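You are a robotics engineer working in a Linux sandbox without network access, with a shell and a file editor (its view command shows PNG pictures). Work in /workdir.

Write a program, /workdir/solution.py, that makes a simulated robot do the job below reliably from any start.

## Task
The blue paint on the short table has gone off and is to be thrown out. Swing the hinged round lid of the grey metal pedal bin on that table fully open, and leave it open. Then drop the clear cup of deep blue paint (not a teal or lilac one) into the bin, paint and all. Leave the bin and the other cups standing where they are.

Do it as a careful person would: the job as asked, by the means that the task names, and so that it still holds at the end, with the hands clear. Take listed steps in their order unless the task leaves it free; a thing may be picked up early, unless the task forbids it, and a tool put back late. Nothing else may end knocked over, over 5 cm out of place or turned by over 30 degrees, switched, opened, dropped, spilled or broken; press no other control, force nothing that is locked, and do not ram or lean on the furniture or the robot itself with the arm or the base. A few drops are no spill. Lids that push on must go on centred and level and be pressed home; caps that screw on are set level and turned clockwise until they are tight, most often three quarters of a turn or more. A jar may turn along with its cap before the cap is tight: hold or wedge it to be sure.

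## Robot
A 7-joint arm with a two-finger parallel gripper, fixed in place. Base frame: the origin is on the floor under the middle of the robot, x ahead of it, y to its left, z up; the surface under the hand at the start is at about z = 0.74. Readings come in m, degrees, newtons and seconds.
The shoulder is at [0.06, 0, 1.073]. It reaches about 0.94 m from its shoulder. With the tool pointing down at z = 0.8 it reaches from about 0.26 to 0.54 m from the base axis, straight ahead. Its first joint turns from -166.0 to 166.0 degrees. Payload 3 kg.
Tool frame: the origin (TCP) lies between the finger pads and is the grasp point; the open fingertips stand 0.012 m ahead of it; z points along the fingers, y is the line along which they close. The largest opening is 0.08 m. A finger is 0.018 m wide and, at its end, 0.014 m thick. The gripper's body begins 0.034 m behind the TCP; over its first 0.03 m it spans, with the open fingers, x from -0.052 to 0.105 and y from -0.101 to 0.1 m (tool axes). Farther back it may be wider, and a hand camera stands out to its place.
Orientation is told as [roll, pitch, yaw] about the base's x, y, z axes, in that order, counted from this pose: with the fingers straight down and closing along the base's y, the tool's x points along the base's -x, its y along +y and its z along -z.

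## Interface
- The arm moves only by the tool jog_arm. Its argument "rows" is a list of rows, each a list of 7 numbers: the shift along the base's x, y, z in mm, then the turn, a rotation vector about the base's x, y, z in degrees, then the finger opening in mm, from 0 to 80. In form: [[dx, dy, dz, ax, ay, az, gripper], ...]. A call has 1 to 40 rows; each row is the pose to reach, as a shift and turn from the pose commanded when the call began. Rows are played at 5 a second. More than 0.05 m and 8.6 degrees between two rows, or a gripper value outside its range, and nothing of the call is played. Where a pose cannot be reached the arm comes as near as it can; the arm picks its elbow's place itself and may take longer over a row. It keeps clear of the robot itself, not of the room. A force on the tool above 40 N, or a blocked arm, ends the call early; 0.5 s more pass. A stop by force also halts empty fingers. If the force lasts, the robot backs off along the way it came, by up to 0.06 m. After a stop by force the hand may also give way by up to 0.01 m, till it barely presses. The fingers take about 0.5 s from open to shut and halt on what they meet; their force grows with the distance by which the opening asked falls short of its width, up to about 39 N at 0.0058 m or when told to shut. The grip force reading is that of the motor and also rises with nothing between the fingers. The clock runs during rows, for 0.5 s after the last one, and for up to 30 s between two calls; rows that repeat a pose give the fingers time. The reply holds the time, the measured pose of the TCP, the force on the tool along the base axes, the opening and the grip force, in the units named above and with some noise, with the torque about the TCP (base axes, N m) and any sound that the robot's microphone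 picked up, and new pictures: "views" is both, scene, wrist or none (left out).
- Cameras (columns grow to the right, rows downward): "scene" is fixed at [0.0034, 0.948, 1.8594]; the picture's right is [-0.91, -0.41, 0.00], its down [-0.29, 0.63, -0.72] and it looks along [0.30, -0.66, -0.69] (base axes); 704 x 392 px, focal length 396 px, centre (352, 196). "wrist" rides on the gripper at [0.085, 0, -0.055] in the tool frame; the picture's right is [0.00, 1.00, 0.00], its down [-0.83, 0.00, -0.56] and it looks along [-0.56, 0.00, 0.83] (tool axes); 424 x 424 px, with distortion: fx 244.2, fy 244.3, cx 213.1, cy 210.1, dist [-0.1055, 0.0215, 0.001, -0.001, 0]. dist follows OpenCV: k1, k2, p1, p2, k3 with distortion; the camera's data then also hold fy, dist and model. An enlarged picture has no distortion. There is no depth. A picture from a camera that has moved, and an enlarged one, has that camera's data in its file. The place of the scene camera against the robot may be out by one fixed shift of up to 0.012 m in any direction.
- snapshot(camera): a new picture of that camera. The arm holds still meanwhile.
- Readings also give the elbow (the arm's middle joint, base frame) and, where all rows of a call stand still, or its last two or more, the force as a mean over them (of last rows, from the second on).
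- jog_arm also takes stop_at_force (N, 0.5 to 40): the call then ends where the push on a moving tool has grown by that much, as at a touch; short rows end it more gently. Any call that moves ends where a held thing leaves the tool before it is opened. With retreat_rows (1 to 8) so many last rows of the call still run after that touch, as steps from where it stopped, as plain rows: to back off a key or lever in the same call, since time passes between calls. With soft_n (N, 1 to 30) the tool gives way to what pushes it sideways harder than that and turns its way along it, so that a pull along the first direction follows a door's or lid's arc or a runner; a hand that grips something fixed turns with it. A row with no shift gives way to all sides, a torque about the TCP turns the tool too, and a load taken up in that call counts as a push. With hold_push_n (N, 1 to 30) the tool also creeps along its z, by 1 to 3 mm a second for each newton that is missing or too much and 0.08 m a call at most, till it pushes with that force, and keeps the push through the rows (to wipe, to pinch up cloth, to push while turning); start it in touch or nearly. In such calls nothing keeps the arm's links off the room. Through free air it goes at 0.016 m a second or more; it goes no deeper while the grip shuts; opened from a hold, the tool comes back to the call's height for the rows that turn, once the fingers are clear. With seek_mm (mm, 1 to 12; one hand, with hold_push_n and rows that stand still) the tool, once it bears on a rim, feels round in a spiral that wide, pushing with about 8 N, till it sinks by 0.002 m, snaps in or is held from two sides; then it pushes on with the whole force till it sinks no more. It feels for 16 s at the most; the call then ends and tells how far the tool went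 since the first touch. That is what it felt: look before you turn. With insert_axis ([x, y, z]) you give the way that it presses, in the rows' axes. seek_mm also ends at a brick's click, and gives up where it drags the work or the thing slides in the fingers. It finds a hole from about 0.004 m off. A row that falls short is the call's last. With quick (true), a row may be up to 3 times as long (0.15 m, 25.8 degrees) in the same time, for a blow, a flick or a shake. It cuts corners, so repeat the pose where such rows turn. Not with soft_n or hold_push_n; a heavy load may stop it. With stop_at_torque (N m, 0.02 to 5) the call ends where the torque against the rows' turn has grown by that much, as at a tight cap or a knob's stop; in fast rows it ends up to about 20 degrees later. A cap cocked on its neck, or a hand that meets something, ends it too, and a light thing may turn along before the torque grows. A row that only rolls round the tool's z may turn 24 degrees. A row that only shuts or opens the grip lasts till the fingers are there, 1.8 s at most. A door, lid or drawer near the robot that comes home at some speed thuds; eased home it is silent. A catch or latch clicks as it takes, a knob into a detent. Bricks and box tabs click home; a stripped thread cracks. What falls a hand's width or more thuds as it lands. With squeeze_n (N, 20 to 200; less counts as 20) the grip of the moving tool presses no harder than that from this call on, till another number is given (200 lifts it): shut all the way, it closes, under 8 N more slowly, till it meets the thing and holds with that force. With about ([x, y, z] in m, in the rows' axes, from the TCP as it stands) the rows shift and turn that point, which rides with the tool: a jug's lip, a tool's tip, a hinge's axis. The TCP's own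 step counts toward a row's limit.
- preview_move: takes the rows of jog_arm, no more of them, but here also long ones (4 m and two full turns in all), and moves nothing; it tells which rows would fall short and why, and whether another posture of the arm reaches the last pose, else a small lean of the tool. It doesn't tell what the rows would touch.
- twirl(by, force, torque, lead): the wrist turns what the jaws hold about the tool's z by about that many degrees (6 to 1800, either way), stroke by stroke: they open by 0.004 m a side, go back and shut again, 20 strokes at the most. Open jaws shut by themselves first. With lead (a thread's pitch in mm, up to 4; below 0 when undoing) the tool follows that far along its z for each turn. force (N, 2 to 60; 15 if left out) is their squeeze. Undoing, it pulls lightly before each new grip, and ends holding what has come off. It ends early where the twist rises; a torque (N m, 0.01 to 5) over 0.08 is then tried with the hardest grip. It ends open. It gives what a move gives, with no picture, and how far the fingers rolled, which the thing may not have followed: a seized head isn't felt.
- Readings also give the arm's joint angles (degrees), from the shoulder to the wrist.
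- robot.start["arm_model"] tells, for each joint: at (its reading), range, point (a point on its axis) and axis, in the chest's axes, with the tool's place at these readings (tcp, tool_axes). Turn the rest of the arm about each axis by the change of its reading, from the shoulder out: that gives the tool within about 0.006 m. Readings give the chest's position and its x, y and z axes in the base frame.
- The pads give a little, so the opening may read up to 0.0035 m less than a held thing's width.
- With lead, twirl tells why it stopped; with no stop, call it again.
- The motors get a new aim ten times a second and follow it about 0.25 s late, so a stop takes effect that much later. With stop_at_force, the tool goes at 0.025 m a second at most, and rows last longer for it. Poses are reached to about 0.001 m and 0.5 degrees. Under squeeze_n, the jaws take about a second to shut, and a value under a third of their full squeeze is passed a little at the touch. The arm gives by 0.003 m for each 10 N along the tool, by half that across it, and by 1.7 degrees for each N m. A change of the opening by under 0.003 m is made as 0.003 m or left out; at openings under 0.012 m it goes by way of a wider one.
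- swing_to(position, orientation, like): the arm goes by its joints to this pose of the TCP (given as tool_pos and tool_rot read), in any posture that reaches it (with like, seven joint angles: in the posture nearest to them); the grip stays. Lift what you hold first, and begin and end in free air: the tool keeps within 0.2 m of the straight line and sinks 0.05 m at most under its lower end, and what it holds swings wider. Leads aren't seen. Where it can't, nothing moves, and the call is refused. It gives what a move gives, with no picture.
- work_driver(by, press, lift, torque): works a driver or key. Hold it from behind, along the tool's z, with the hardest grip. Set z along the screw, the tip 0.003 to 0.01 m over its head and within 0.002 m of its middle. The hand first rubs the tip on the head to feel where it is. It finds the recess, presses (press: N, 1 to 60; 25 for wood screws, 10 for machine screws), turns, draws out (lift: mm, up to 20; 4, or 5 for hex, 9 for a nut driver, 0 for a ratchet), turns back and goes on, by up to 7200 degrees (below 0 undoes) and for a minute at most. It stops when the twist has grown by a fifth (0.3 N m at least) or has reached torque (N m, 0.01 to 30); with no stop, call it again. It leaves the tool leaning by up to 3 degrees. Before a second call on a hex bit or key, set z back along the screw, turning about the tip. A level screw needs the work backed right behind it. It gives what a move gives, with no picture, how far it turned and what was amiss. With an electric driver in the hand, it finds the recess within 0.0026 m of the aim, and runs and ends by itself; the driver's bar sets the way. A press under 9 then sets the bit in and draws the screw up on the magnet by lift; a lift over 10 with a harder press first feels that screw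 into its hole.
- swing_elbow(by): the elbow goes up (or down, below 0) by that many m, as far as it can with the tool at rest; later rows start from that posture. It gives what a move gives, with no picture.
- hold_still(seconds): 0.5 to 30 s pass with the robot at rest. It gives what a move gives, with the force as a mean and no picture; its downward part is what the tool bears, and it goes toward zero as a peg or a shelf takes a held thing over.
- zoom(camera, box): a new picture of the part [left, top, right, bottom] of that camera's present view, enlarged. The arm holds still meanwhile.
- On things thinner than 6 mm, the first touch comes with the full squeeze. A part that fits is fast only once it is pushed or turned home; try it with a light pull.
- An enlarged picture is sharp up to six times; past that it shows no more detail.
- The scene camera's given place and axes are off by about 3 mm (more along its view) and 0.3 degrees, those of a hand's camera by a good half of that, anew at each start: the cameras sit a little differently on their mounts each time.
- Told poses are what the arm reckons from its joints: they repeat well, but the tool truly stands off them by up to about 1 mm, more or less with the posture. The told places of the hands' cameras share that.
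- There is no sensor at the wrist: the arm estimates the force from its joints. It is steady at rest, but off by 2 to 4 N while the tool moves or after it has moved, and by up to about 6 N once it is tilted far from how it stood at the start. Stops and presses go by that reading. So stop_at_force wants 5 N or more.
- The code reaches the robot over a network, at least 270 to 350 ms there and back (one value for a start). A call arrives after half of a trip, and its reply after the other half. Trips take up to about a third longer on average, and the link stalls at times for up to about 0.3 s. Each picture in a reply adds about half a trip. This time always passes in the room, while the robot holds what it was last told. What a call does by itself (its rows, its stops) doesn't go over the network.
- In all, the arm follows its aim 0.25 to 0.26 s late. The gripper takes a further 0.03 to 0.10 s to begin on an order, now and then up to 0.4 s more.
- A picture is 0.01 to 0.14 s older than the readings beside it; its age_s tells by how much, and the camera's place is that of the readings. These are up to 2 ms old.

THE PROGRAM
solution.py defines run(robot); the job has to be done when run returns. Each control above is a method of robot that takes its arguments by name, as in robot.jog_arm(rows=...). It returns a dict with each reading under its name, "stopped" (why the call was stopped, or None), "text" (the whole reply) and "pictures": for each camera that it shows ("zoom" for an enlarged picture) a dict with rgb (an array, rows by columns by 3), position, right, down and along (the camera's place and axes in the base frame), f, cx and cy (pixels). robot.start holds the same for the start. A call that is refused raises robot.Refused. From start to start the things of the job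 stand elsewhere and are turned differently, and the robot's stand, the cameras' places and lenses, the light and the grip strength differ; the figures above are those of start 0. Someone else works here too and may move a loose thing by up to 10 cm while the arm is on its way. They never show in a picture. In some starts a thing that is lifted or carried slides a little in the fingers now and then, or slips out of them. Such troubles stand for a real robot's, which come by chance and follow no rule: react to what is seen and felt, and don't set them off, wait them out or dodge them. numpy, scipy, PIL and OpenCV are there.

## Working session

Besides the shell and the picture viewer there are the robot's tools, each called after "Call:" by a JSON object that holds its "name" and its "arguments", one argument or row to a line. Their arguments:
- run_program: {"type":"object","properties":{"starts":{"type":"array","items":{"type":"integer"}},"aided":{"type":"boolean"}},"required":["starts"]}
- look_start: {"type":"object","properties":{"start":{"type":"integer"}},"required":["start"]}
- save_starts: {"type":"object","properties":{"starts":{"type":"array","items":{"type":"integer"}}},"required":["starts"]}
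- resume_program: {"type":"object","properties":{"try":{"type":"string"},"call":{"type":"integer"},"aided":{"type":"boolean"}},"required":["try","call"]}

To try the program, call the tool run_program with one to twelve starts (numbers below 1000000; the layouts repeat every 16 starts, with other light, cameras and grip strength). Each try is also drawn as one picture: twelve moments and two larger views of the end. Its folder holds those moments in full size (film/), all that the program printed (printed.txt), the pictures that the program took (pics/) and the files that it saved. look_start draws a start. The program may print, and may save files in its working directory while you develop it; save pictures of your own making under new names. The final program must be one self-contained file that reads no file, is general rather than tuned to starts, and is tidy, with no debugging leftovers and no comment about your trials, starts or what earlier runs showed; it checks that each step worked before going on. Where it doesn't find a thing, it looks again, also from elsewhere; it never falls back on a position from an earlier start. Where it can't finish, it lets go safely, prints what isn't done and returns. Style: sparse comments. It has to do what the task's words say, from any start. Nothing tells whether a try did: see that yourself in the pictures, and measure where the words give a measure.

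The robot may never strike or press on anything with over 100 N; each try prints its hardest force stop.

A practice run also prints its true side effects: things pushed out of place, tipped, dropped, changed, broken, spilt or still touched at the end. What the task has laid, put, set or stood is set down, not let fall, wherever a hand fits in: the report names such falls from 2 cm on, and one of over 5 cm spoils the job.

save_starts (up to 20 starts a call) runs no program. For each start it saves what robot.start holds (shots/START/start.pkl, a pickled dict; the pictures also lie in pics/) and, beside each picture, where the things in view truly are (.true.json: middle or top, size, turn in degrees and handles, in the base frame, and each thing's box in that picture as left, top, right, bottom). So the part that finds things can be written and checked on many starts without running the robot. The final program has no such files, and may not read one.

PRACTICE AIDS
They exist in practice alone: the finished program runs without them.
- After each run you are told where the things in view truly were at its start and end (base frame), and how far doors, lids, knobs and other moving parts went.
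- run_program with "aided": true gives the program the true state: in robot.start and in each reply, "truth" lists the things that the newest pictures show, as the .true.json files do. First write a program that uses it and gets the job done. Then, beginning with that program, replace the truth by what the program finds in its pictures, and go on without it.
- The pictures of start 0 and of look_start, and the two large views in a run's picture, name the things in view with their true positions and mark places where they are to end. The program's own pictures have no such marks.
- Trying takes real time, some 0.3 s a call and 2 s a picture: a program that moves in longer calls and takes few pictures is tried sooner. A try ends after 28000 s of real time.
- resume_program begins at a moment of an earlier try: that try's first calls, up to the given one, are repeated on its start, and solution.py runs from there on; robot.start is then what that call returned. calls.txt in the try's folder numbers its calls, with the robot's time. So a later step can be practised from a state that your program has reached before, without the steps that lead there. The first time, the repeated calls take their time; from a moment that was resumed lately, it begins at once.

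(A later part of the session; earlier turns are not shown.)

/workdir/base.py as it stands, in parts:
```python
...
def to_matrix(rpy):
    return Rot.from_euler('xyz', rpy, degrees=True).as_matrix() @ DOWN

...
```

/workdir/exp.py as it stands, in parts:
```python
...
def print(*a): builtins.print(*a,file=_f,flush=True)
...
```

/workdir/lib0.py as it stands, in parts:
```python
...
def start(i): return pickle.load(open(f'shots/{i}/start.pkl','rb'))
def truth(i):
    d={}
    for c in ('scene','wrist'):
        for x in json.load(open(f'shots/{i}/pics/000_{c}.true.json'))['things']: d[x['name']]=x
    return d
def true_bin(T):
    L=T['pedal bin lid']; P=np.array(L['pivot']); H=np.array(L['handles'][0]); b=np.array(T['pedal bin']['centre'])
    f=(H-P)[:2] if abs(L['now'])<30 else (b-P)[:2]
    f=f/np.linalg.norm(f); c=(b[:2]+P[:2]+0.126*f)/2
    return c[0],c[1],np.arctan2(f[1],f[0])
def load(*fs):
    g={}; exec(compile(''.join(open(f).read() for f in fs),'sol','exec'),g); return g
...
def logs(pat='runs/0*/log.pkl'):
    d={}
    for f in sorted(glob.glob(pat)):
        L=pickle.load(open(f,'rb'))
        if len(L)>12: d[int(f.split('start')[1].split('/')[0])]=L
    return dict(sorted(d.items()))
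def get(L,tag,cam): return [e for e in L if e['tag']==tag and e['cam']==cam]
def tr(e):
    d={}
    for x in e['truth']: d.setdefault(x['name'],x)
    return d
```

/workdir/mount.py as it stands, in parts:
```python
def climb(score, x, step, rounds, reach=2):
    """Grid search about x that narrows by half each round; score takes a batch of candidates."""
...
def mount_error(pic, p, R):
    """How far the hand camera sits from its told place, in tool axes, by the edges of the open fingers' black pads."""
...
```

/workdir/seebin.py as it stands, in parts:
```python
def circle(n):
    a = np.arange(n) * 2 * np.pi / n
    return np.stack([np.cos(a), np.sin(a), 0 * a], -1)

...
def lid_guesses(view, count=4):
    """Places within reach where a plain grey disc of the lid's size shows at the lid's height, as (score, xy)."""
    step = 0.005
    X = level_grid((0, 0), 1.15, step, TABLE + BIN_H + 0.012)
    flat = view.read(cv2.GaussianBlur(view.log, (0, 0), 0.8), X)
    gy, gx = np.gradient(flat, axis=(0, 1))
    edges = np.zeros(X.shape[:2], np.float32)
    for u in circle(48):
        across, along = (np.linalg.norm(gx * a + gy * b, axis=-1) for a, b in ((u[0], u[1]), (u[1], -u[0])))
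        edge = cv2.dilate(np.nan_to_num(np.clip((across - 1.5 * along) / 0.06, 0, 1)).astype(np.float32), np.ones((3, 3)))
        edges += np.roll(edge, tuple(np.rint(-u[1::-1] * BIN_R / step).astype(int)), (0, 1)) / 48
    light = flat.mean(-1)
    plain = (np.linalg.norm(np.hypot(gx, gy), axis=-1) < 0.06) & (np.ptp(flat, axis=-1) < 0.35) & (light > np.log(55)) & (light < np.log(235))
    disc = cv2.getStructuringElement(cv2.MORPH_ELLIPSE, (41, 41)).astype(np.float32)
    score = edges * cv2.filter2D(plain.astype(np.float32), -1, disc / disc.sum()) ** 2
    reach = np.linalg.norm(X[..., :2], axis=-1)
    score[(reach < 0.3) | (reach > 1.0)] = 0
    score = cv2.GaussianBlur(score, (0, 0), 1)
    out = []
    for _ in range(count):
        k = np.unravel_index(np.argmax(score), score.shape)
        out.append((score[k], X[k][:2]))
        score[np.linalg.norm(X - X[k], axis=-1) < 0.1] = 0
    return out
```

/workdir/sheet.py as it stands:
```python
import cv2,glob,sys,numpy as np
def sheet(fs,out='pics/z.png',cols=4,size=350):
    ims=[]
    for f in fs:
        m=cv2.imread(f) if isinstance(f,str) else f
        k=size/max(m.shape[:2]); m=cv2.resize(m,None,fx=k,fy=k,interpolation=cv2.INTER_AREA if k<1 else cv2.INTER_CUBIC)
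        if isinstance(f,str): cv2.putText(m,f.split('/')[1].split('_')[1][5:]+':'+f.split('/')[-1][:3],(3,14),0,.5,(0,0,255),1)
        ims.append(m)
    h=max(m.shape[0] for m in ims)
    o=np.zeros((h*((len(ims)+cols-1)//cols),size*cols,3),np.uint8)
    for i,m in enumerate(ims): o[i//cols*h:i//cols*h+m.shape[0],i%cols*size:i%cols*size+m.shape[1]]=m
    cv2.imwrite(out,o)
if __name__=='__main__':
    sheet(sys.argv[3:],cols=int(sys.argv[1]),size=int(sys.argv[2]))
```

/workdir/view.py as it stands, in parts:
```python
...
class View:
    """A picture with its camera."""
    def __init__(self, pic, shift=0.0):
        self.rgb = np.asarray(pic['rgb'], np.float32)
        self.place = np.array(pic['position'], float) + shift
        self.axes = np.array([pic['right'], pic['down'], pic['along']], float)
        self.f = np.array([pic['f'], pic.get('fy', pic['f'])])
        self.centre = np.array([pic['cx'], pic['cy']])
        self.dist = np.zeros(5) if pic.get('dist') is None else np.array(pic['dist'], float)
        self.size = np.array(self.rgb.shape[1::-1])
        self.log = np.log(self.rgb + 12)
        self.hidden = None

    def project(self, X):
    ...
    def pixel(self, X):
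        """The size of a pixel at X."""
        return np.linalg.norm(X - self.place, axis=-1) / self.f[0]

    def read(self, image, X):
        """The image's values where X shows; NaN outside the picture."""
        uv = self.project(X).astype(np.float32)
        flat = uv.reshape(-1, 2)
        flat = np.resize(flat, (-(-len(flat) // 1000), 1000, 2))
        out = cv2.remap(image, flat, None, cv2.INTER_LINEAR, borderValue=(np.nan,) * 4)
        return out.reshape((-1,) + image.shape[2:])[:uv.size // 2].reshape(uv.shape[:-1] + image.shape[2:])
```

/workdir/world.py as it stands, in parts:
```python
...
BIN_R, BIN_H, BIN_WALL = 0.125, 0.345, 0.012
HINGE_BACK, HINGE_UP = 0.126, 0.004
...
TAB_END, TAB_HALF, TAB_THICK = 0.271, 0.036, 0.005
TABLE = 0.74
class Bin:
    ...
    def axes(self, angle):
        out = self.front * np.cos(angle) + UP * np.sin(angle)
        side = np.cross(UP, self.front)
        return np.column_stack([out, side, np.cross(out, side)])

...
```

```bash
cd /workdir && sed -i 's/^PA,PB=.*$//; s/PA, z/0.0492, z/; s/x, PB,/x, 0.048,/' mount.py && cat > dev.py <<'E'
from lib0 import *
from sheet import sheet
import os,time
MODS=['base.py','world.py','view.py','seebin.py','mount.py']+[f for f in ('fitbin.py','seecup.py') if os.path.exists(f)]
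G=load(*MODS); globals().update(G)
def mount(L):
    e=get(L,'start','wrist')[0]; return mount_error(e['pic'],e['p'],e['R'])[0]
def V(e,m): return View(e['pic'],e['R']@m if e['cam']!='scene' else 0.0)
E
python3 - <<'E'
from dev import *
D=logs(); acc=np.zeros((60,160)); accg=acc.copy(); cnt=np.zeros((60,160))
r=np.arange(160)*0.0005+0.09
def add(v,x,y,yaw):
    U=circle(180); U=U[np.abs(U@[np.cos(yaw),np.sin(yaw),0])<0.9]
    C=np.array([x,y,1.089]); d=v.place-(C+.124*U); al=np.degrees(np.arctan2((d*U).sum(-1),d[:,2]))
    I=v.read(v.log.mean(-1),C+U[:,None]*r[:,None]); I=I-I[:,:20].mean(1,keepdims=True)
    for a,row in zip(al,I):
        k=int((a+60)//2)
        if 0<=k<60 and np.isfinite(row).all(): acc[k]+=row; accg[k,1:]+=np.minimum(np.abs(np.diff(row)),.03); cnt[k]+=1
for k,L in D.items():
    m=mount(L); e=get(L,'top','zoom')[0]; add(V(e,m),*true_bin(tr(e)))
for i in [*range(16),*range(32,92)]:
    s=start(i); m=mount_error(s['pictures']['wrist'],np.array(s['tool_pos']),to_matrix(s['tool_rot']))[0]
    add(View(s['pictures']['wrist'],to_matrix(s['tool_rot'])@m),*true_bin(truth(i)))
A=np.hstack([128+150*acc/np.maximum(cnt,1),accg/np.maximum(cnt,1)*8000]).clip(0,255).astype(np.uint8)
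A=cv2.cvtColor(cv2.resize(A,None,fx=5,fy=12,interpolation=0),cv2.COLOR_GRAY2BGR)
for x in (.12,.125,.13,.14):
    for o in (0,800): cv2.line(A,(int((x-.09)/.0005*5)+o,0),(int((x-.09)/.0005*5)+o,720),(0,0,255),1)
cv2.line(A,(0,360),(1600,360),(0,255,0),1)
cv2.imwrite('pics/z.png',A)
g=accg/np.maximum(cnt,1)
for k in range(0,60,3): print(k*2-59,int(cnt[k,0]),r[np.argmax(g[k,50:])+50].round(4)-.00025,r[np.argmin(acc[k,40:100])+40].round(4))
sheet([get(L,'top','zoom')[0]['pic']['rgb'][...,::-1] for L in D.values()],'pics/z2.png',4,440)
E
```

```text
-59 113 0.14275 0.1395
-53 208 0.13575 0.1395
-47 267 0.13175 0.1265
-41 215 0.12925 0.1235
-35 147 0.12975 0.125
-29 106 0.12875 0.124
-23 247 0.12775 0.1295
-17 475 0.12725 0.1295
-11 202 0.12675 0.133
-5 89 0.12525 0.129
1 92 0.12525 0.127
7 98 0.12625 0.136
13 132 0.12575 0.1255
19 133 0.12375 0.126
25 227 0.12525 0.1275
31 192 0.12625 0.129
37 181 0.13225 0.129
43 130 0.12675 0.1295
49 49 0.12775 0.1325
55 0 0.11475 0.11
```

View /workdir/pics/z.png

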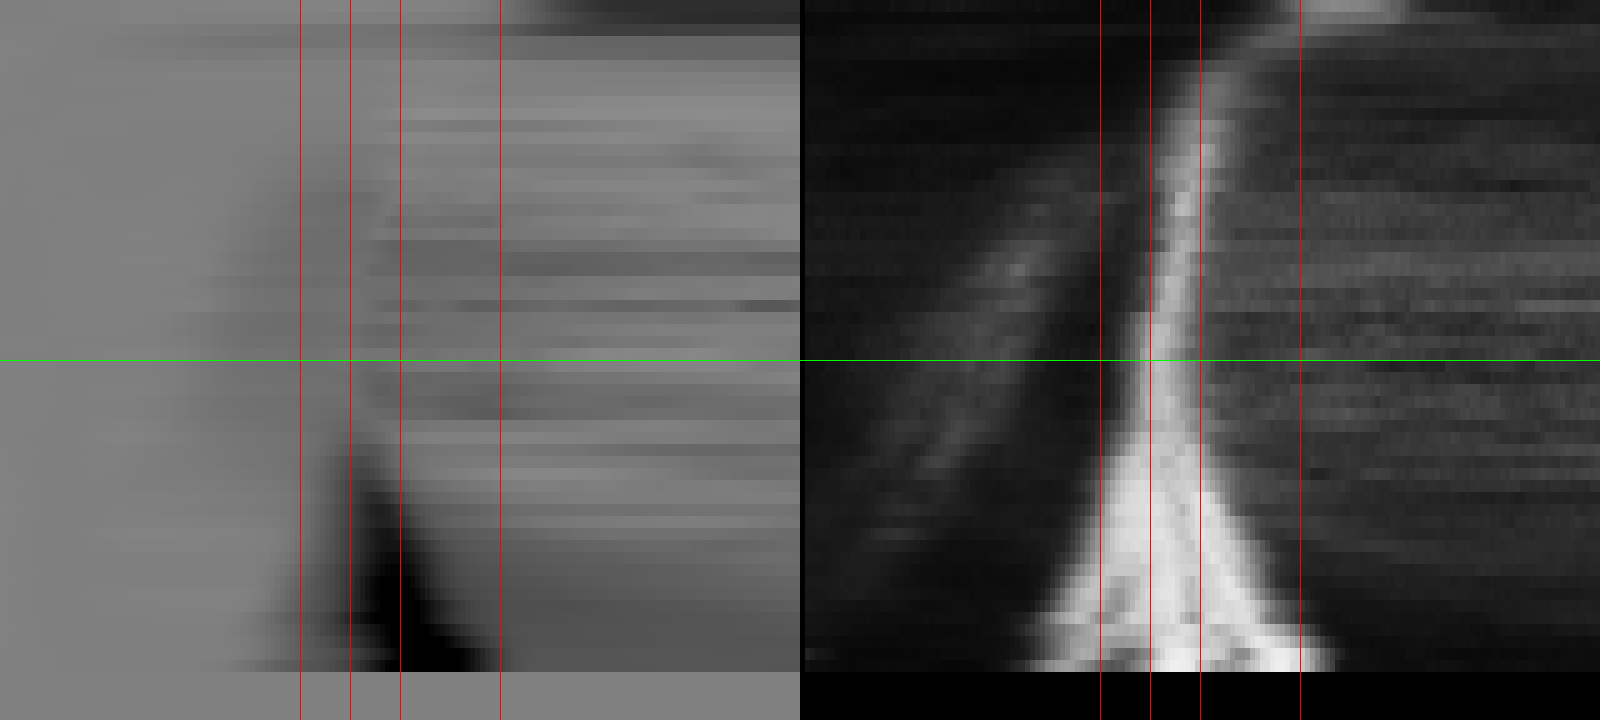

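View /workdir/pics/z2.png

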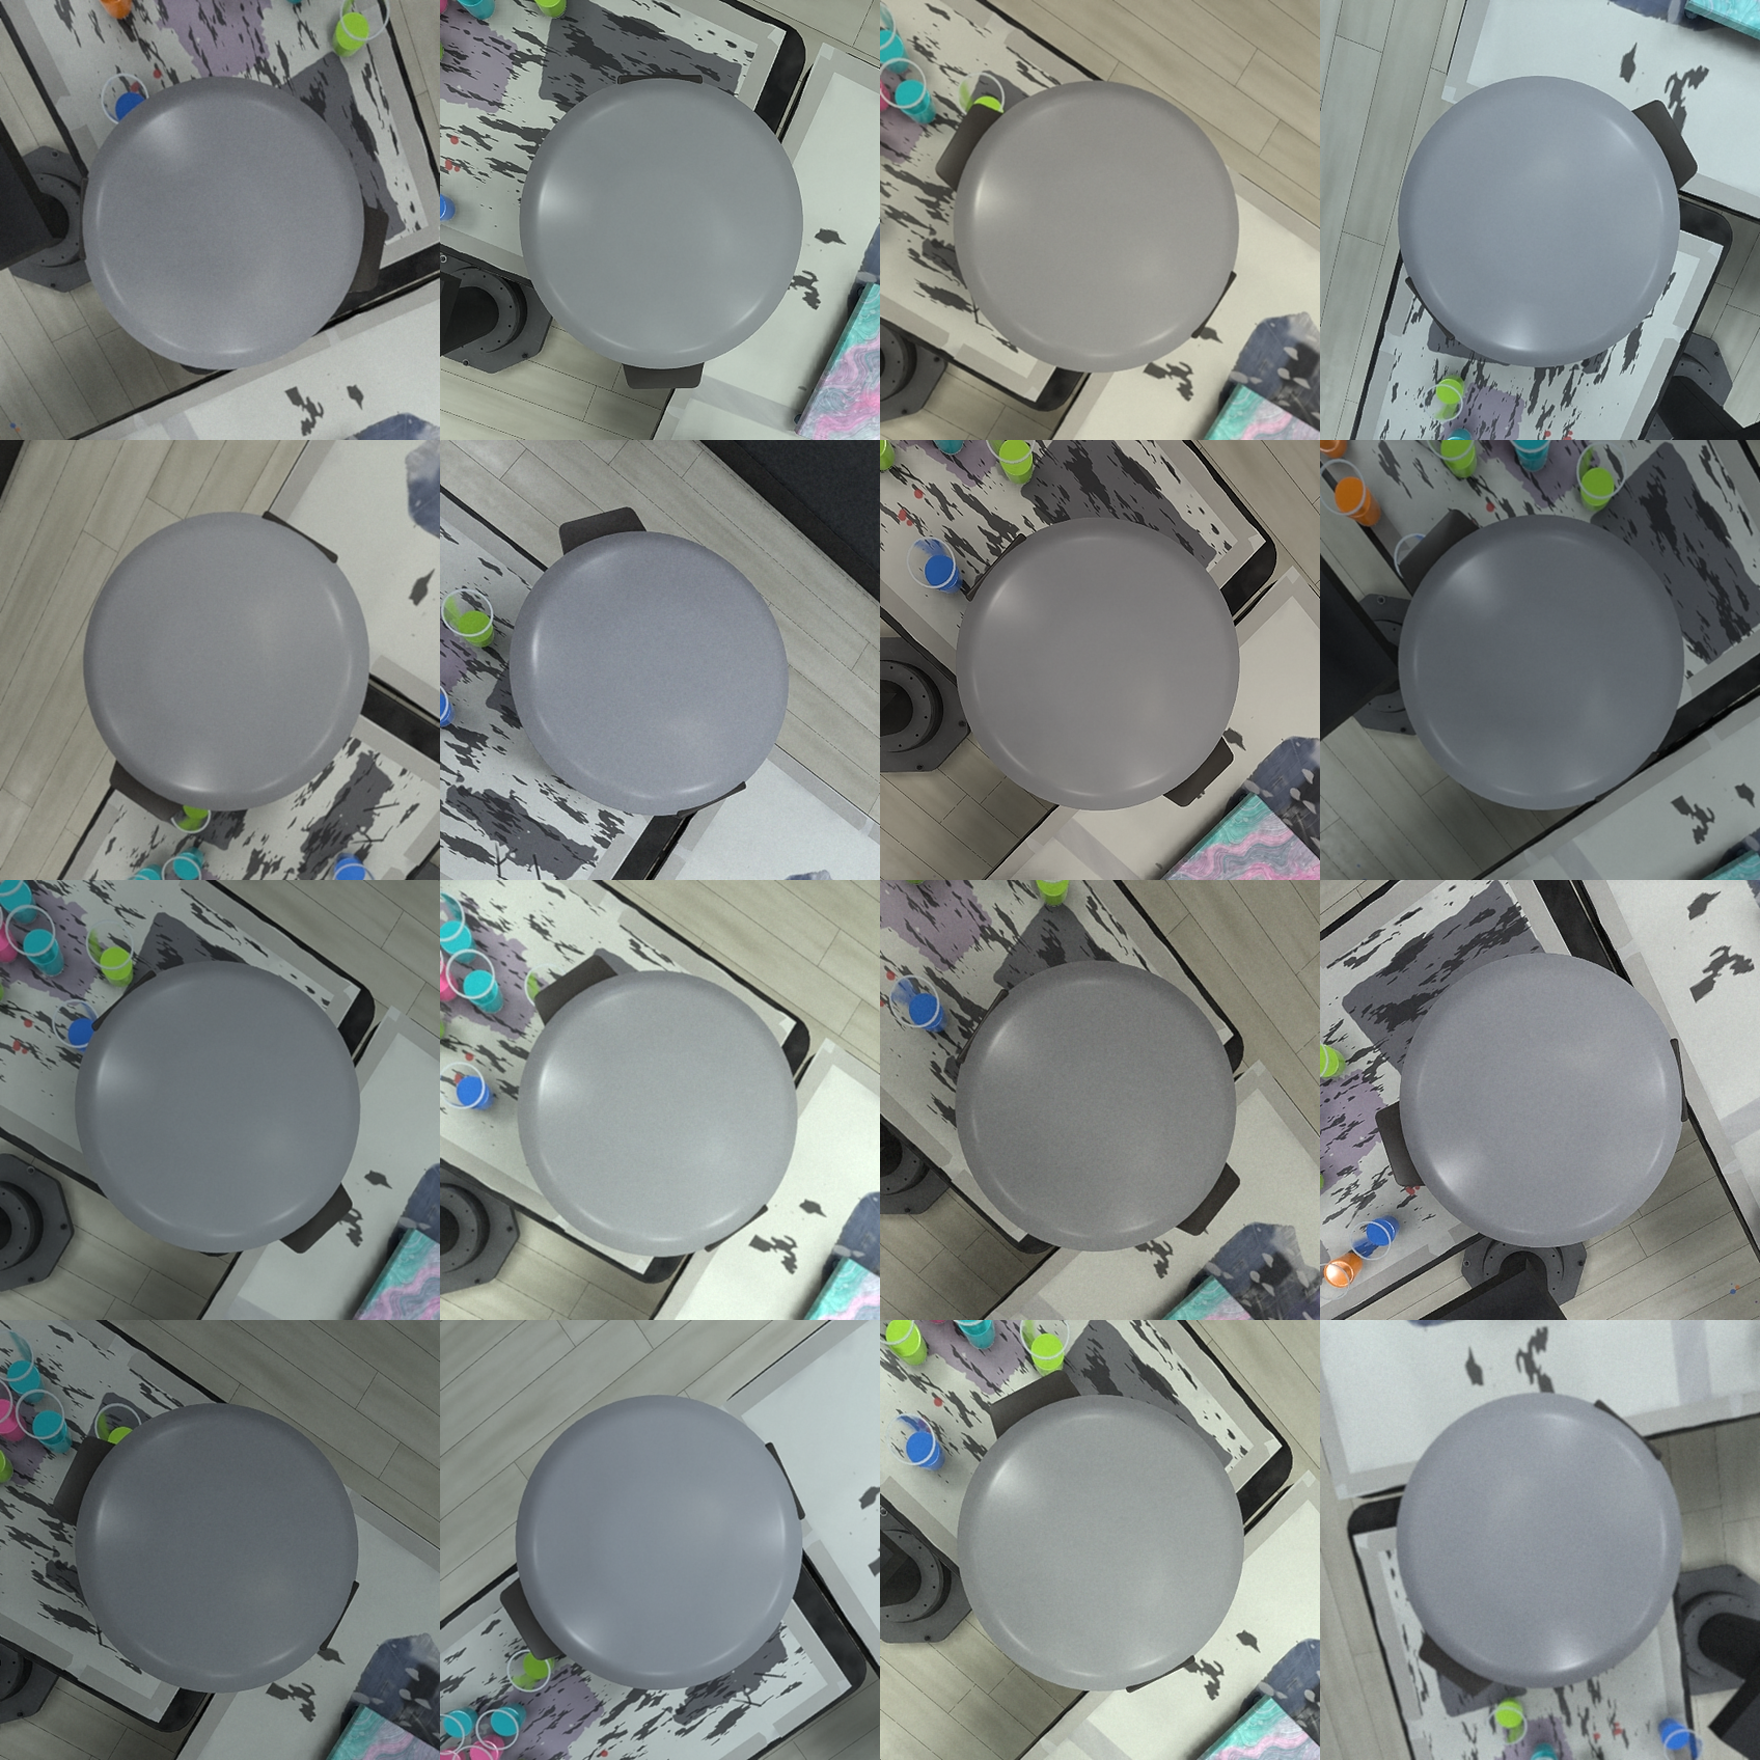

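```bash
cd /workdir && python3 - <<'E'
from dev import *
D=logs()
sheet([get(L,'pre','wrist')[0]['pic']['rgb'][...,::-1] for L in D.values()],'pics/z.png',4,400)
sheet([get(L,'open','zoom')[0]['pic']['rgb'][...,::-1] for L in D.values()],'pics/z2.png',4,400)
E
```

```text
(no output)
```

View /workdir/pics/z.png

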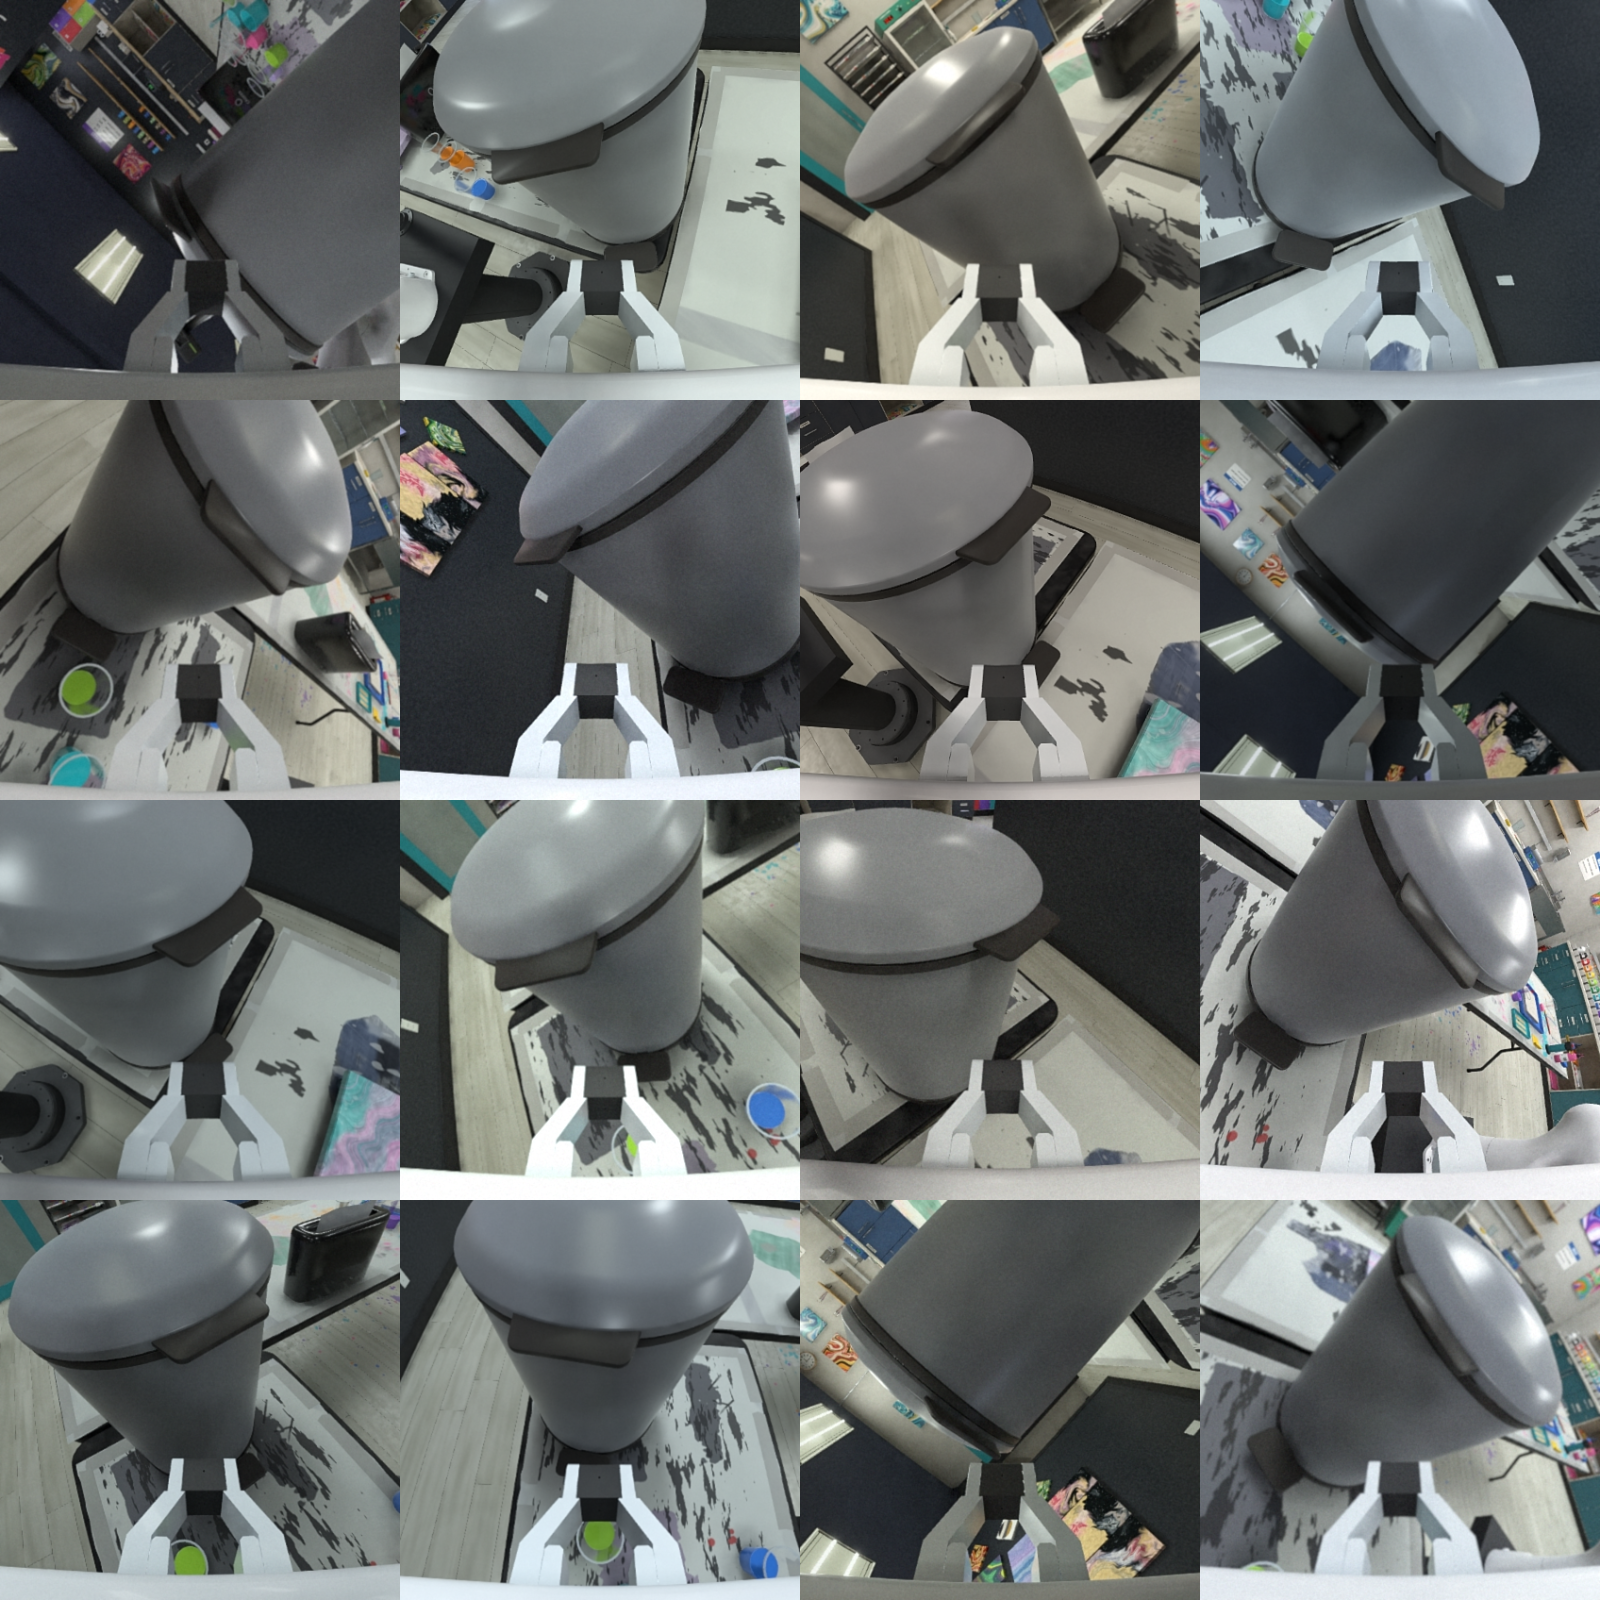

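View /workdir/pics/z2.png

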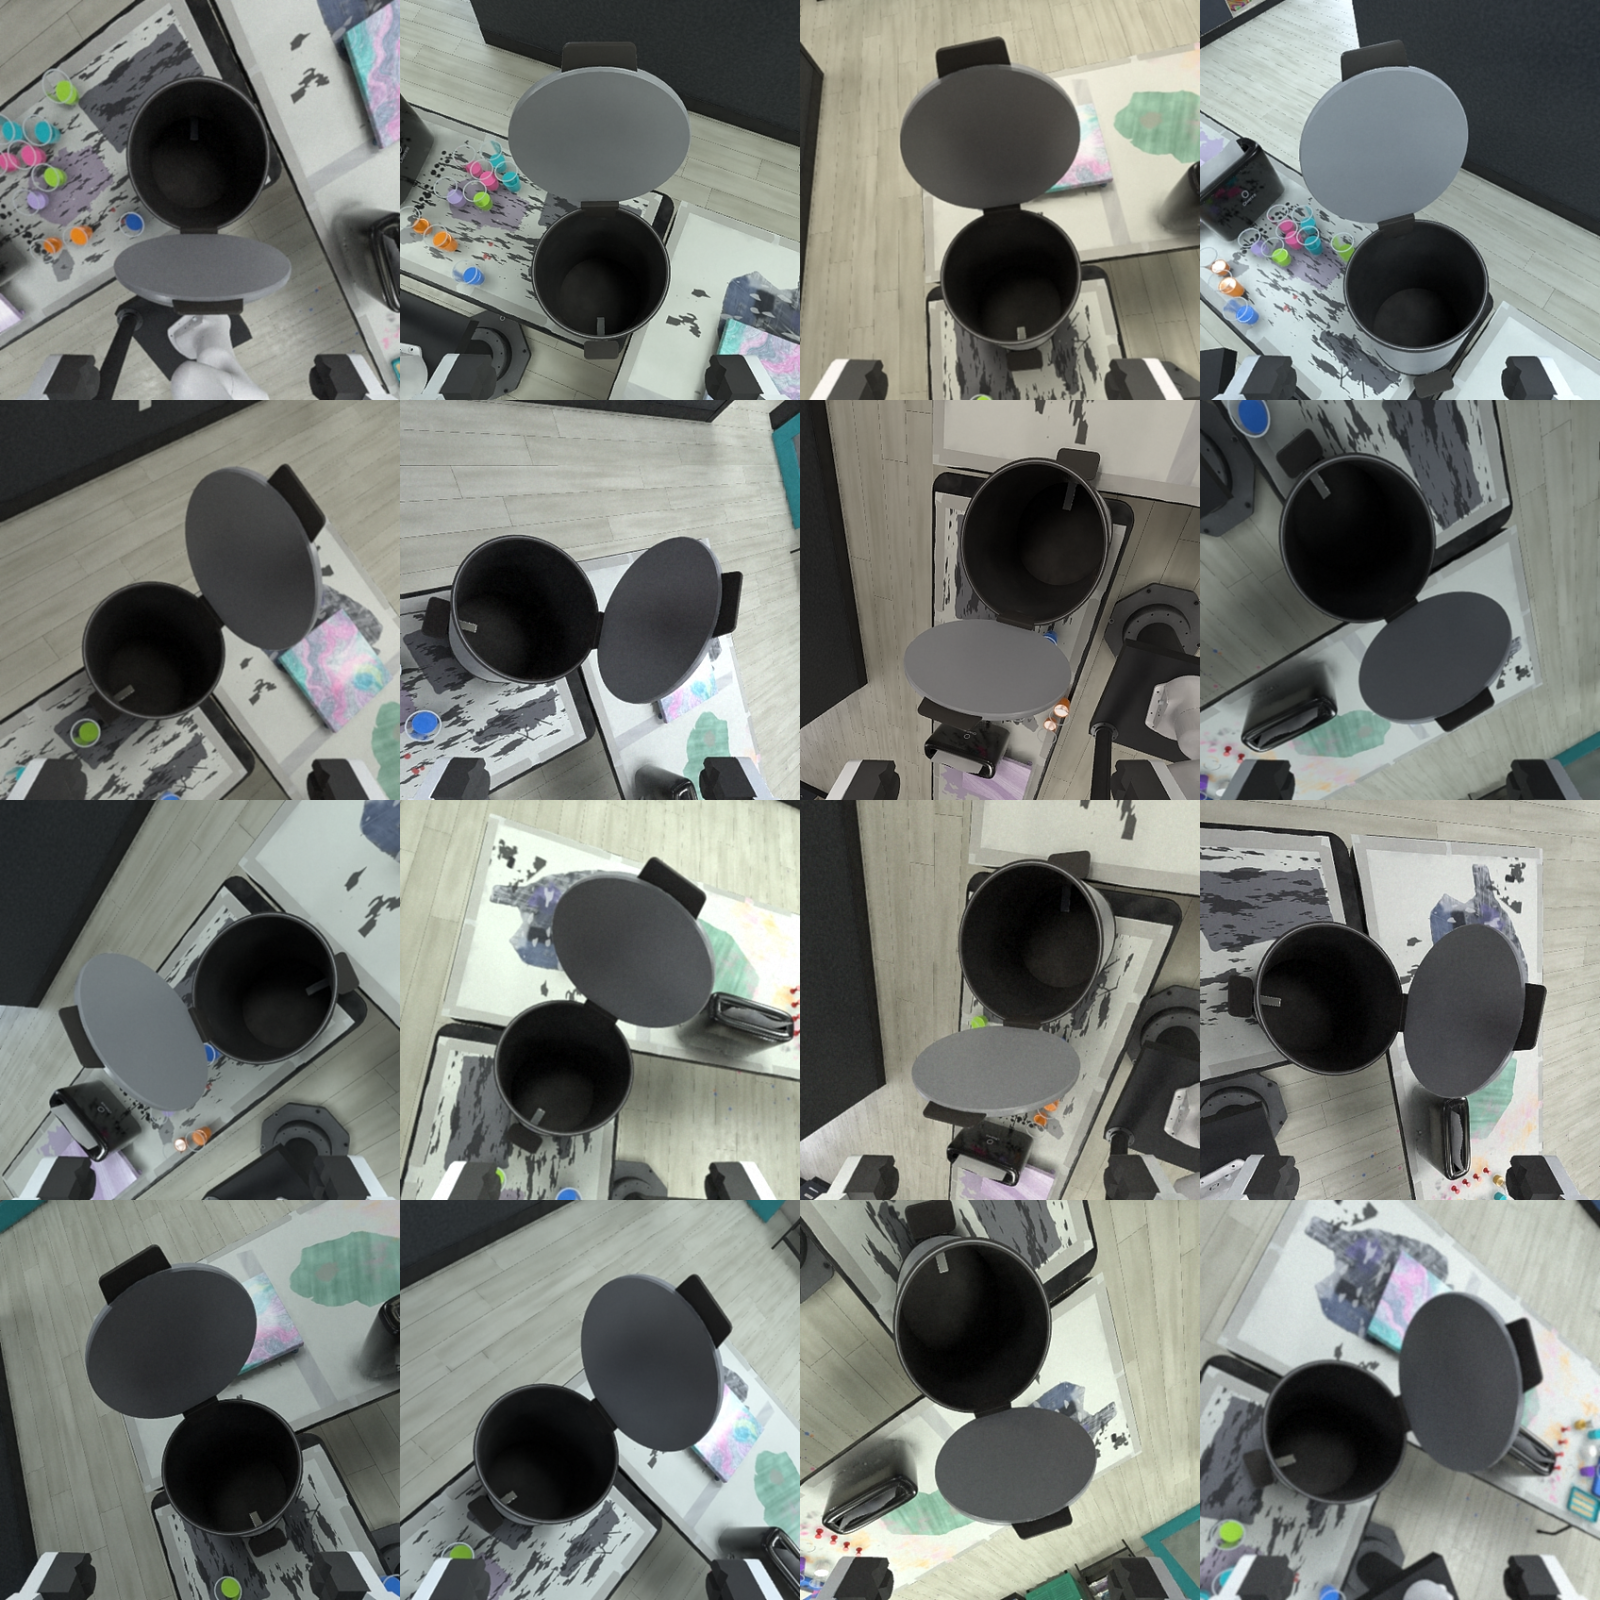

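```bash
cd /workdir && python3 - <<'E'
import re
s=open('view.py').read()
s=s.replace("self.log = np.log(self.rgb + 12)\n        self.hidden = None\n","self.log = cv2.GaussianBlur(np.log(self.rgb + 12), (0, 0), 0.8)\n")
s+='''
    def edge(self, inner, outer, full=0.12):
        """How plainly, from 0 to 1, an edge shows between each pair of points."""
        d = np.linalg.norm(self.read(self.log, inner) - self.read(self.log, outer), axis=-1)
        return np.nan_to_num(d / (d + full))

    def light(self, X):
        return self.read(self.log, X).mean(-1)
'''
open('view.py','w').write(s)
s=open('seebin.py').read()
s=s.replace("view.read(cv2.GaussianBlur(view.log, (0, 0), 0.8), X)","view.read(view.log, X)")
open('seebin.py','w').write(s)
E
cat > fitbin.py <<'E'

def at_height(xy, z):
    return np.concatenate([xy, np.full(xy.shape[:-1] + (1,), z)], -1)[..., None, :]

def fit_shut_lid(view, xy):
    """The middle of the shut lid by its outline, and how much of that outline shows."""
    U, z = circle(100), TABLE + BIN_H + HINGE_UP
    sight = view.place - at_height(xy, z) - BIN_R * U
    slant = np.degrees(np.arctan2((sight * U).sum(-1), sight[:, 2]))
    r = np.interp(slant, [-55, -47, -35, -17, 0], [0.137, 0.1315, 0.129, 0.127, 0.1255])[:, None]
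    d = max(0.001, 1.3 * view.pixel(at_height(xy, z)[0]))
    return climb(lambda c: view.edge(at_height(c, z) + (r - d) * U, at_height(c, z) + (r + d) * U).mean(-1), xy, 0.0016, 4, reach=20)

def tab_outline(d):
    """Pairs of points just inside and outside the tab's edge, in lid axes."""
    tip = np.array([[TAB_END, s, 0.003] for s in np.linspace(-0.028, 0.028, 12)])
    side = np.array([[r, np.interp(r, [0.25, 0.27], [0.037, 0.034]), 0.003] for r in np.linspace(0.251, 0.266, 6)])
    P = np.vstack([tip, side, side * [1, -1, 1]])
    out = np.repeat([[d, 0, 0], [0, d, 0], [0, -d, 0]], [12, 6, 6], 0)
    return P - out, P + out

def on_lid(xy, yaw, angle, P):
    """Points P of the lid in the base frame, for a batch of yaws and angles."""
    r, s, n = P.T
    yaw, angle = np.broadcast_arrays(np.asarray(yaw)[..., None], np.asarray(angle)[..., None])
    ahead, up = r * np.cos(angle) - n * np.sin(angle) - HINGE_BACK, r * np.sin(angle) + n * np.cos(angle)
    return np.stack([xy[0] + ahead * np.cos(yaw) - s * np.sin(yaw), xy[1] + ahead * np.sin(yaw) + s * np.cos(yaw), TABLE + BIN_H + HINGE_UP + up], -1)

YAWS = np.radians(np.arange(0, 360, 0.25))

def tab_scores(view, xy):
    """How well the shut lid's dark tab shows in each direction."""
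    middle = np.array([*xy, TABLE + BIN_H + 0.02])
    inner, outer = (on_lid(xy, YAWS, 0.0, P) for P in tab_outline(max(0.001, 1.3 * view.pixel(middle))))
    face = np.array([[r, s, 0.004] for r in (0.257, 0.262, 0.267) for s in np.linspace(-0.029, 0.029, 7)])
    shade = view.light(on_lid(xy, YAWS, 0.0, face)) - np.nanmedian(view.light(middle + 0.09 * circle(30)))
    level = np.median(shade, -1, keepdims=True)
    dark = np.nan_to_num(np.clip((-level - 0.15) / 0.2, 0, 1) * np.exp(-((shade - level) / 0.15) ** 2)).mean(-1)
    return dark * view.edge(inner, outer, 0.08).mean(-1)

def best_yaw(scores):
    """The best direction, its score and the score of its best rival."""
    k = np.argmax(scores)
    return YAWS[k], scores[k], scores[np.cos(YAWS - YAWS[k]) < 0.85].max()
E
python3 - <<'E'
from dev import *
D=logs()
for k,L in D.items():
    m=mount(L); e=get(L,'top','zoom')[0]; x,y,yaw=true_bin(tr(e)); out=[]
    for mm in (0*m,m):
        v=V(e,mm); g=lid_guesses(v,2); t=time.time(); xy,s=fit_shut_lid(v,g[0][1]); out+=[((xy-(x,y))*1000).round(1)]
    ya,s1,s2=best_yaw(tab_scores(v,xy))
    print(k,v.size,(m*1000).round(1),np.round([a[0] for a in g],2),*out,round(s,2),np.degrees((ya-yaw+np.pi)%(2*np.pi)-np.pi).round(1),round(s1,2),round(s2,2),round(time.time()-t,2))
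E
```

```text
16 [424 424] [ 0.9 -2.1 -1.9] [0.93 0.2 ] [1.4 1.8] [ 0.2 -0.4] 0.74 -0.2 0.61 0.39 0.04
17 [424 424] [ 1.2  0.2 -1.9] [0.91 0.19] [0.2 0.6] [-0.2  1.6] 0.76 0.0 0.73 0.39 0.04
18 [424 424] [-1.6  0.   2.3] [0.94 0.2 ] [-1.3  0.4] [-0.7 -0.2] 0.77 -0.1 0.59 0.31 0.04
19 [424 424] [ 3.2  1.6 -3. ] [0.94 0.17] [0.2 1.7] [ 1.8 -1.1] 0.79 -0.0 0.72 0.3 0.05
20 [424 424] [-3.5  1.   3.5] [0.94 0.2 ] [1.1 0.8] [0.7 0.8] 0.77 0.4 0.59 0.31 0.04
21 [424 424] [ 1.6  1.6 -0.2] [0.95 0.29] [-1.3 -1.3] [-0.7  1.1] 0.7 -0.3 0.75 0.39 0.04
22 [424 424] [ 1.9 -0.2  0.4] [0.92 0.22] [ 0.3 -0.8] [-1.1  0.6] 0.76 0.0 0.84 0.42 0.04
23 [424 424] [ 1.6 -0.2  0. ] [0.9  0.23] [ 0.1 -0.6] [-1.3  0.2] 0.8 0.2 0.55 0.42 0.05
24 [424 424] [-0.4 -0.7  0.7] [0.92 0.19] [-0.3  1.3] [-0.9  0.9] 0.75 0.2 0.83 0.31 0.05
25 [424 424] [ 4.5 -1.9 -2.3] [0.94 0.16] [ 3.1 -3.3] [-0.5 -1.3] 0.75 -0.3 0.76 0.23 0.04
26 [424 424] [ 2.1 -0.2 -3.5] [0.93 0.25] [ 1.2 -2.7] [ 0.  -1.7] 0.79 -0.1 0.86 0.4 0.04
27 [424 424] [ 0.7  0.2 -1.8] [0.91 0.22] [ 0.9 -0.8] [ 0.9 -1. ] 0.74 0.2 0.51 0.4 0.04
28 [424 424] [-1.  -0.4 -0.9] [0.94 0.24] [-0.3  0.7] [ 0.1 -0.7] 0.77 0.1 0.58 0.25 0.04
29 [424 424] [-0.7  0.2  1.8] [0.95 0.18] [0.8 1.9] [0.6 1.7] 0.77 -0.4 0.65 0.48 0.04
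30 [424 424] [-1. -1.  1.] [0.93 0.21] [1.1 1.5] [1.5 0.1] 0.74 0.1 0.64 0.43 0.04
31 [424 424] [ 1.8  1.2 -1.2] [0.93 0.17] [ 2.4 -0.2] [ 2.2 -1.6] 0.71 -0.2 0.8 0.41 0.04
```

```bash
cd /workdir && python3 - <<'E'
from dev import *
D=logs()
def parts(view,xy):
    middle = np.array([*xy, TABLE + BIN_H + 0.02])
    inner, outer = (on_lid(xy, YAWS, 0.0, P) for P in tab_outline(max(0.001, 1.3 * view.pixel(middle))))
    face = np.array([[r, s, 0.004] for r in (0.257, 0.262, 0.267) for s in np.linspace(-0.029, 0.029, 7)])
    F=view.read(view.log,on_lid(xy, YAWS, 0.0, face))-np.nanmedian(view.read(view.log,middle + 0.09 * circle(30)),0)
    return F,np.linalg.norm(view.read(view.log,inner)-view.read(view.log,outer),axis=-1)
for k,L in D.items():
    m=mount(L); e=get(L,'top','zoom')[0]; x,y,yaw=true_bin(tr(e)); out=[]
    v=V(e,m); xy,s=fit_shut_lid(v,np.array([x,y])); F,d=parts(v,xy); j=int(np.degrees(yaw)%360*4)
    sc=tab_scores(v,xy); sc[np.cos(YAWS-yaw)>.85]=0; r=np.argmax(sc)
    print(k,np.median(F[j],0).round(2),F[j].mean(-1).std().round(2),np.percentile(d[j],[10,50,90]).round(2),'|',np.median(F[r],0).round(2),F[r].mean(-1).std().round(2),np.percentile(d[r],[10,50,90]).round(2))
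    for cam in ('scene','wrist'):
        v=V(get(L,'start',cam)[0],m); c,s=fit_shut_lid(v,np.array([x,y])); ya,s1,s2=best_yaw(tab_scores(v,c))
        out+=[cam,((c-(x,y))*1000).round(1),round(s,2),np.degrees((ya-yaw+np.pi)%(2*np.pi)-np.pi).round(1),round(s1,2),round(s2,2)]
    print('     ',*out)
E
```

```text
16 [-0.81 -0.86 -0.92] 0.08 [0.13 0.39 1.13] | [-0.39 -0.4  -0.38] 0.12 [0.02 0.06 0.52]
      scene [-3.2  3.4] 0.77 -0.7 0.88 0.51 wrist [1.  1.4] 0.72 1.0 0.54 0.45
17 [-0.75 -0.79 -0.85] 0.07 [0.22 0.65 0.99] | [-0.38 -0.39 -0.39] 0.16 [0.01 0.09 0.55]
      scene [-4.8  7.8] 0.74 0.3 0.82 0.35 wrist [0.2 1.4] 0.75 0.0 0.67 0.39
18 [-0.74 -0.77 -0.83] 0.13 [0.49 0.71 1.25] | [-0.62 -0.62 -0.62] 0.3 [0.03 0.37 0.77]
      scene [-3.6  1.4] 0.69 177.4 0.55 0.34 wrist [3.2 1.2] 0.47 58.6 0.29 0.26
19 [-0.66 -0.71 -0.77] 0.08 [0.37 1.31 1.55] | [-0.44 -0.44 -0.41] 0.28 [0.01 0.12 0.7 ]
      scene [-7.6  6.2] 0.77 0.5 0.87 0.41 wrist [ 6.2 -1.6] 0.74 -1.5 0.67 0.41
20 [-0.79 -0.83 -0.89] 0.11 [0.07 0.75 1.22] | [-0.51 -0.5  -0.62] 0.25 [0.02 0.14 0.61]
      scene [13.4 -4. ] 0.78 0.4 0.75 0.36 wrist [-34.8 -34.8] 0.0 -179.1 0.0 0.0
21 [-0.81 -0.87 -0.92] 0.07 [0.54 0.73 1.14] | [-0.56 -0.55 -0.63] 0.24 [0.03 0.27 0.79]
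      scene [ 1.8 -3.8] 0.76 1.2 0.72 0.32 wrist [  0.2 -12.4] 0.44 114.7 0.39 0.27
22 [-0.69 -0.74 -0.81] 0.05 [0.77 1.02 1.38] | [-0.36 -0.38 -0.36] 0.19 [0.01 0.09 0.66]
      scene [ 10.2 -10.2] 0.73 176.8 0.56 0.51 wrist [-1.4  0.6] 0.75 0.0 0.74 0.37
23 [-0.74 -0.79 -0.84] 0.13 [0.09 0.71 1.26] | [-0.36 -0.37 -0.36] 0.06 [0.01 0.08 0.41]
      scene [ -1.2 -12. ] 0.75 -14.3 0.4 0.35 wrist [ 2.8 -2.4] 0.75 -0.6 0.67 0.35
24 [-0.69 -0.73 -0.8 ] 0.05 [0.83 1.16 1.52] | [-0.41 -0.42 -0.46] 0.21 [0.01 0.13 0.58]
      scene [-7.   1.6] 0.67 -0.0 0.83 0.33 wrist [-2.6 -0.6] 0.64 -0.8 0.72 0.35
25 [-0.79 -0.84 -0.87] 0.07 [0.42 0.67 0.99] | [-0.95 -0.96 -0.99] 0.55 [0.03 0.18 1.22]
      scene [-5.8  1.6] 0.74 178.5 0.82 0.76 wrist [ 5.4 -1. ] 0.68 1.0 0.92 0.37
26 [-0.71 -0.76 -0.82] 0.05 [1.18 1.35 1.5 ] | [-0.4  -0.41 -0.41] 0.19 [0.02 0.12 0.68]
      scene [-10.2  -3.6] 0.8 0.1 0.86 0.63 wrist [4.2 0. ] 0.73 -178.9 0.55 0.52
27 [-0.76 -0.8  -0.83] 0.15 [0.13 0.69 1.44] | [-0.41 -0.42 -0.4 ] 0.24 [0.02 0.26 0.7 ]
      scene [ 3.8 -4. ] 0.8 0.2 0.63 0.44 wrist [ 2.6 -0.4] 0.78 0.2 0.78 0.32
28 [-0.72 -0.78 -0.83] 0.1 [0.11 0.47 0.63] | [-0.62 -0.64 -0.67] 0.33 [0.01 0.11 0.71]
      scene [-7.   5.8] 0.67 1.1 0.69 0.41 wrist [ 2.6 -1.8] 0.68 0.1 0.83 0.38
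29 [-0.8  -0.85 -0.9 ] 0.1 [0.25 0.77 1.05] | [-0.35 -0.36 -0.36] 0.05 [0.01 0.16 0.64]
      scene [-11.8  -0.2] 0.68 178.1 0.82 0.54 wrist [ 1.2 -6.2] 0.34 102.1 0.3 0.18
30 [-0.77 -0.8  -0.87] 0.11 [0.52 0.61 0.97] | [-0.31 -0.31 -0.44] 0.12 [0.01 0.05 1.42]
      scene [ 6.4 10. ] 0.8 0.4 0.56 0.35 wrist [3.6 2.6] 0.52 45.6 0.44 0.24
31 [-0.84 -0.89 -0.93] 0.04 [0.28 0.46 1.19] | [-0.34 -0.37 -0.5 ] 0.06 [0.02 0.06 0.63]
      scene [-1.2  5.8] 0.68 1.3 0.52 0.49 wrist [1.6 3. ] 0.73 0.8 0.72 0.45sol:305: RuntimeWarning: All-NaN slice encountered
```

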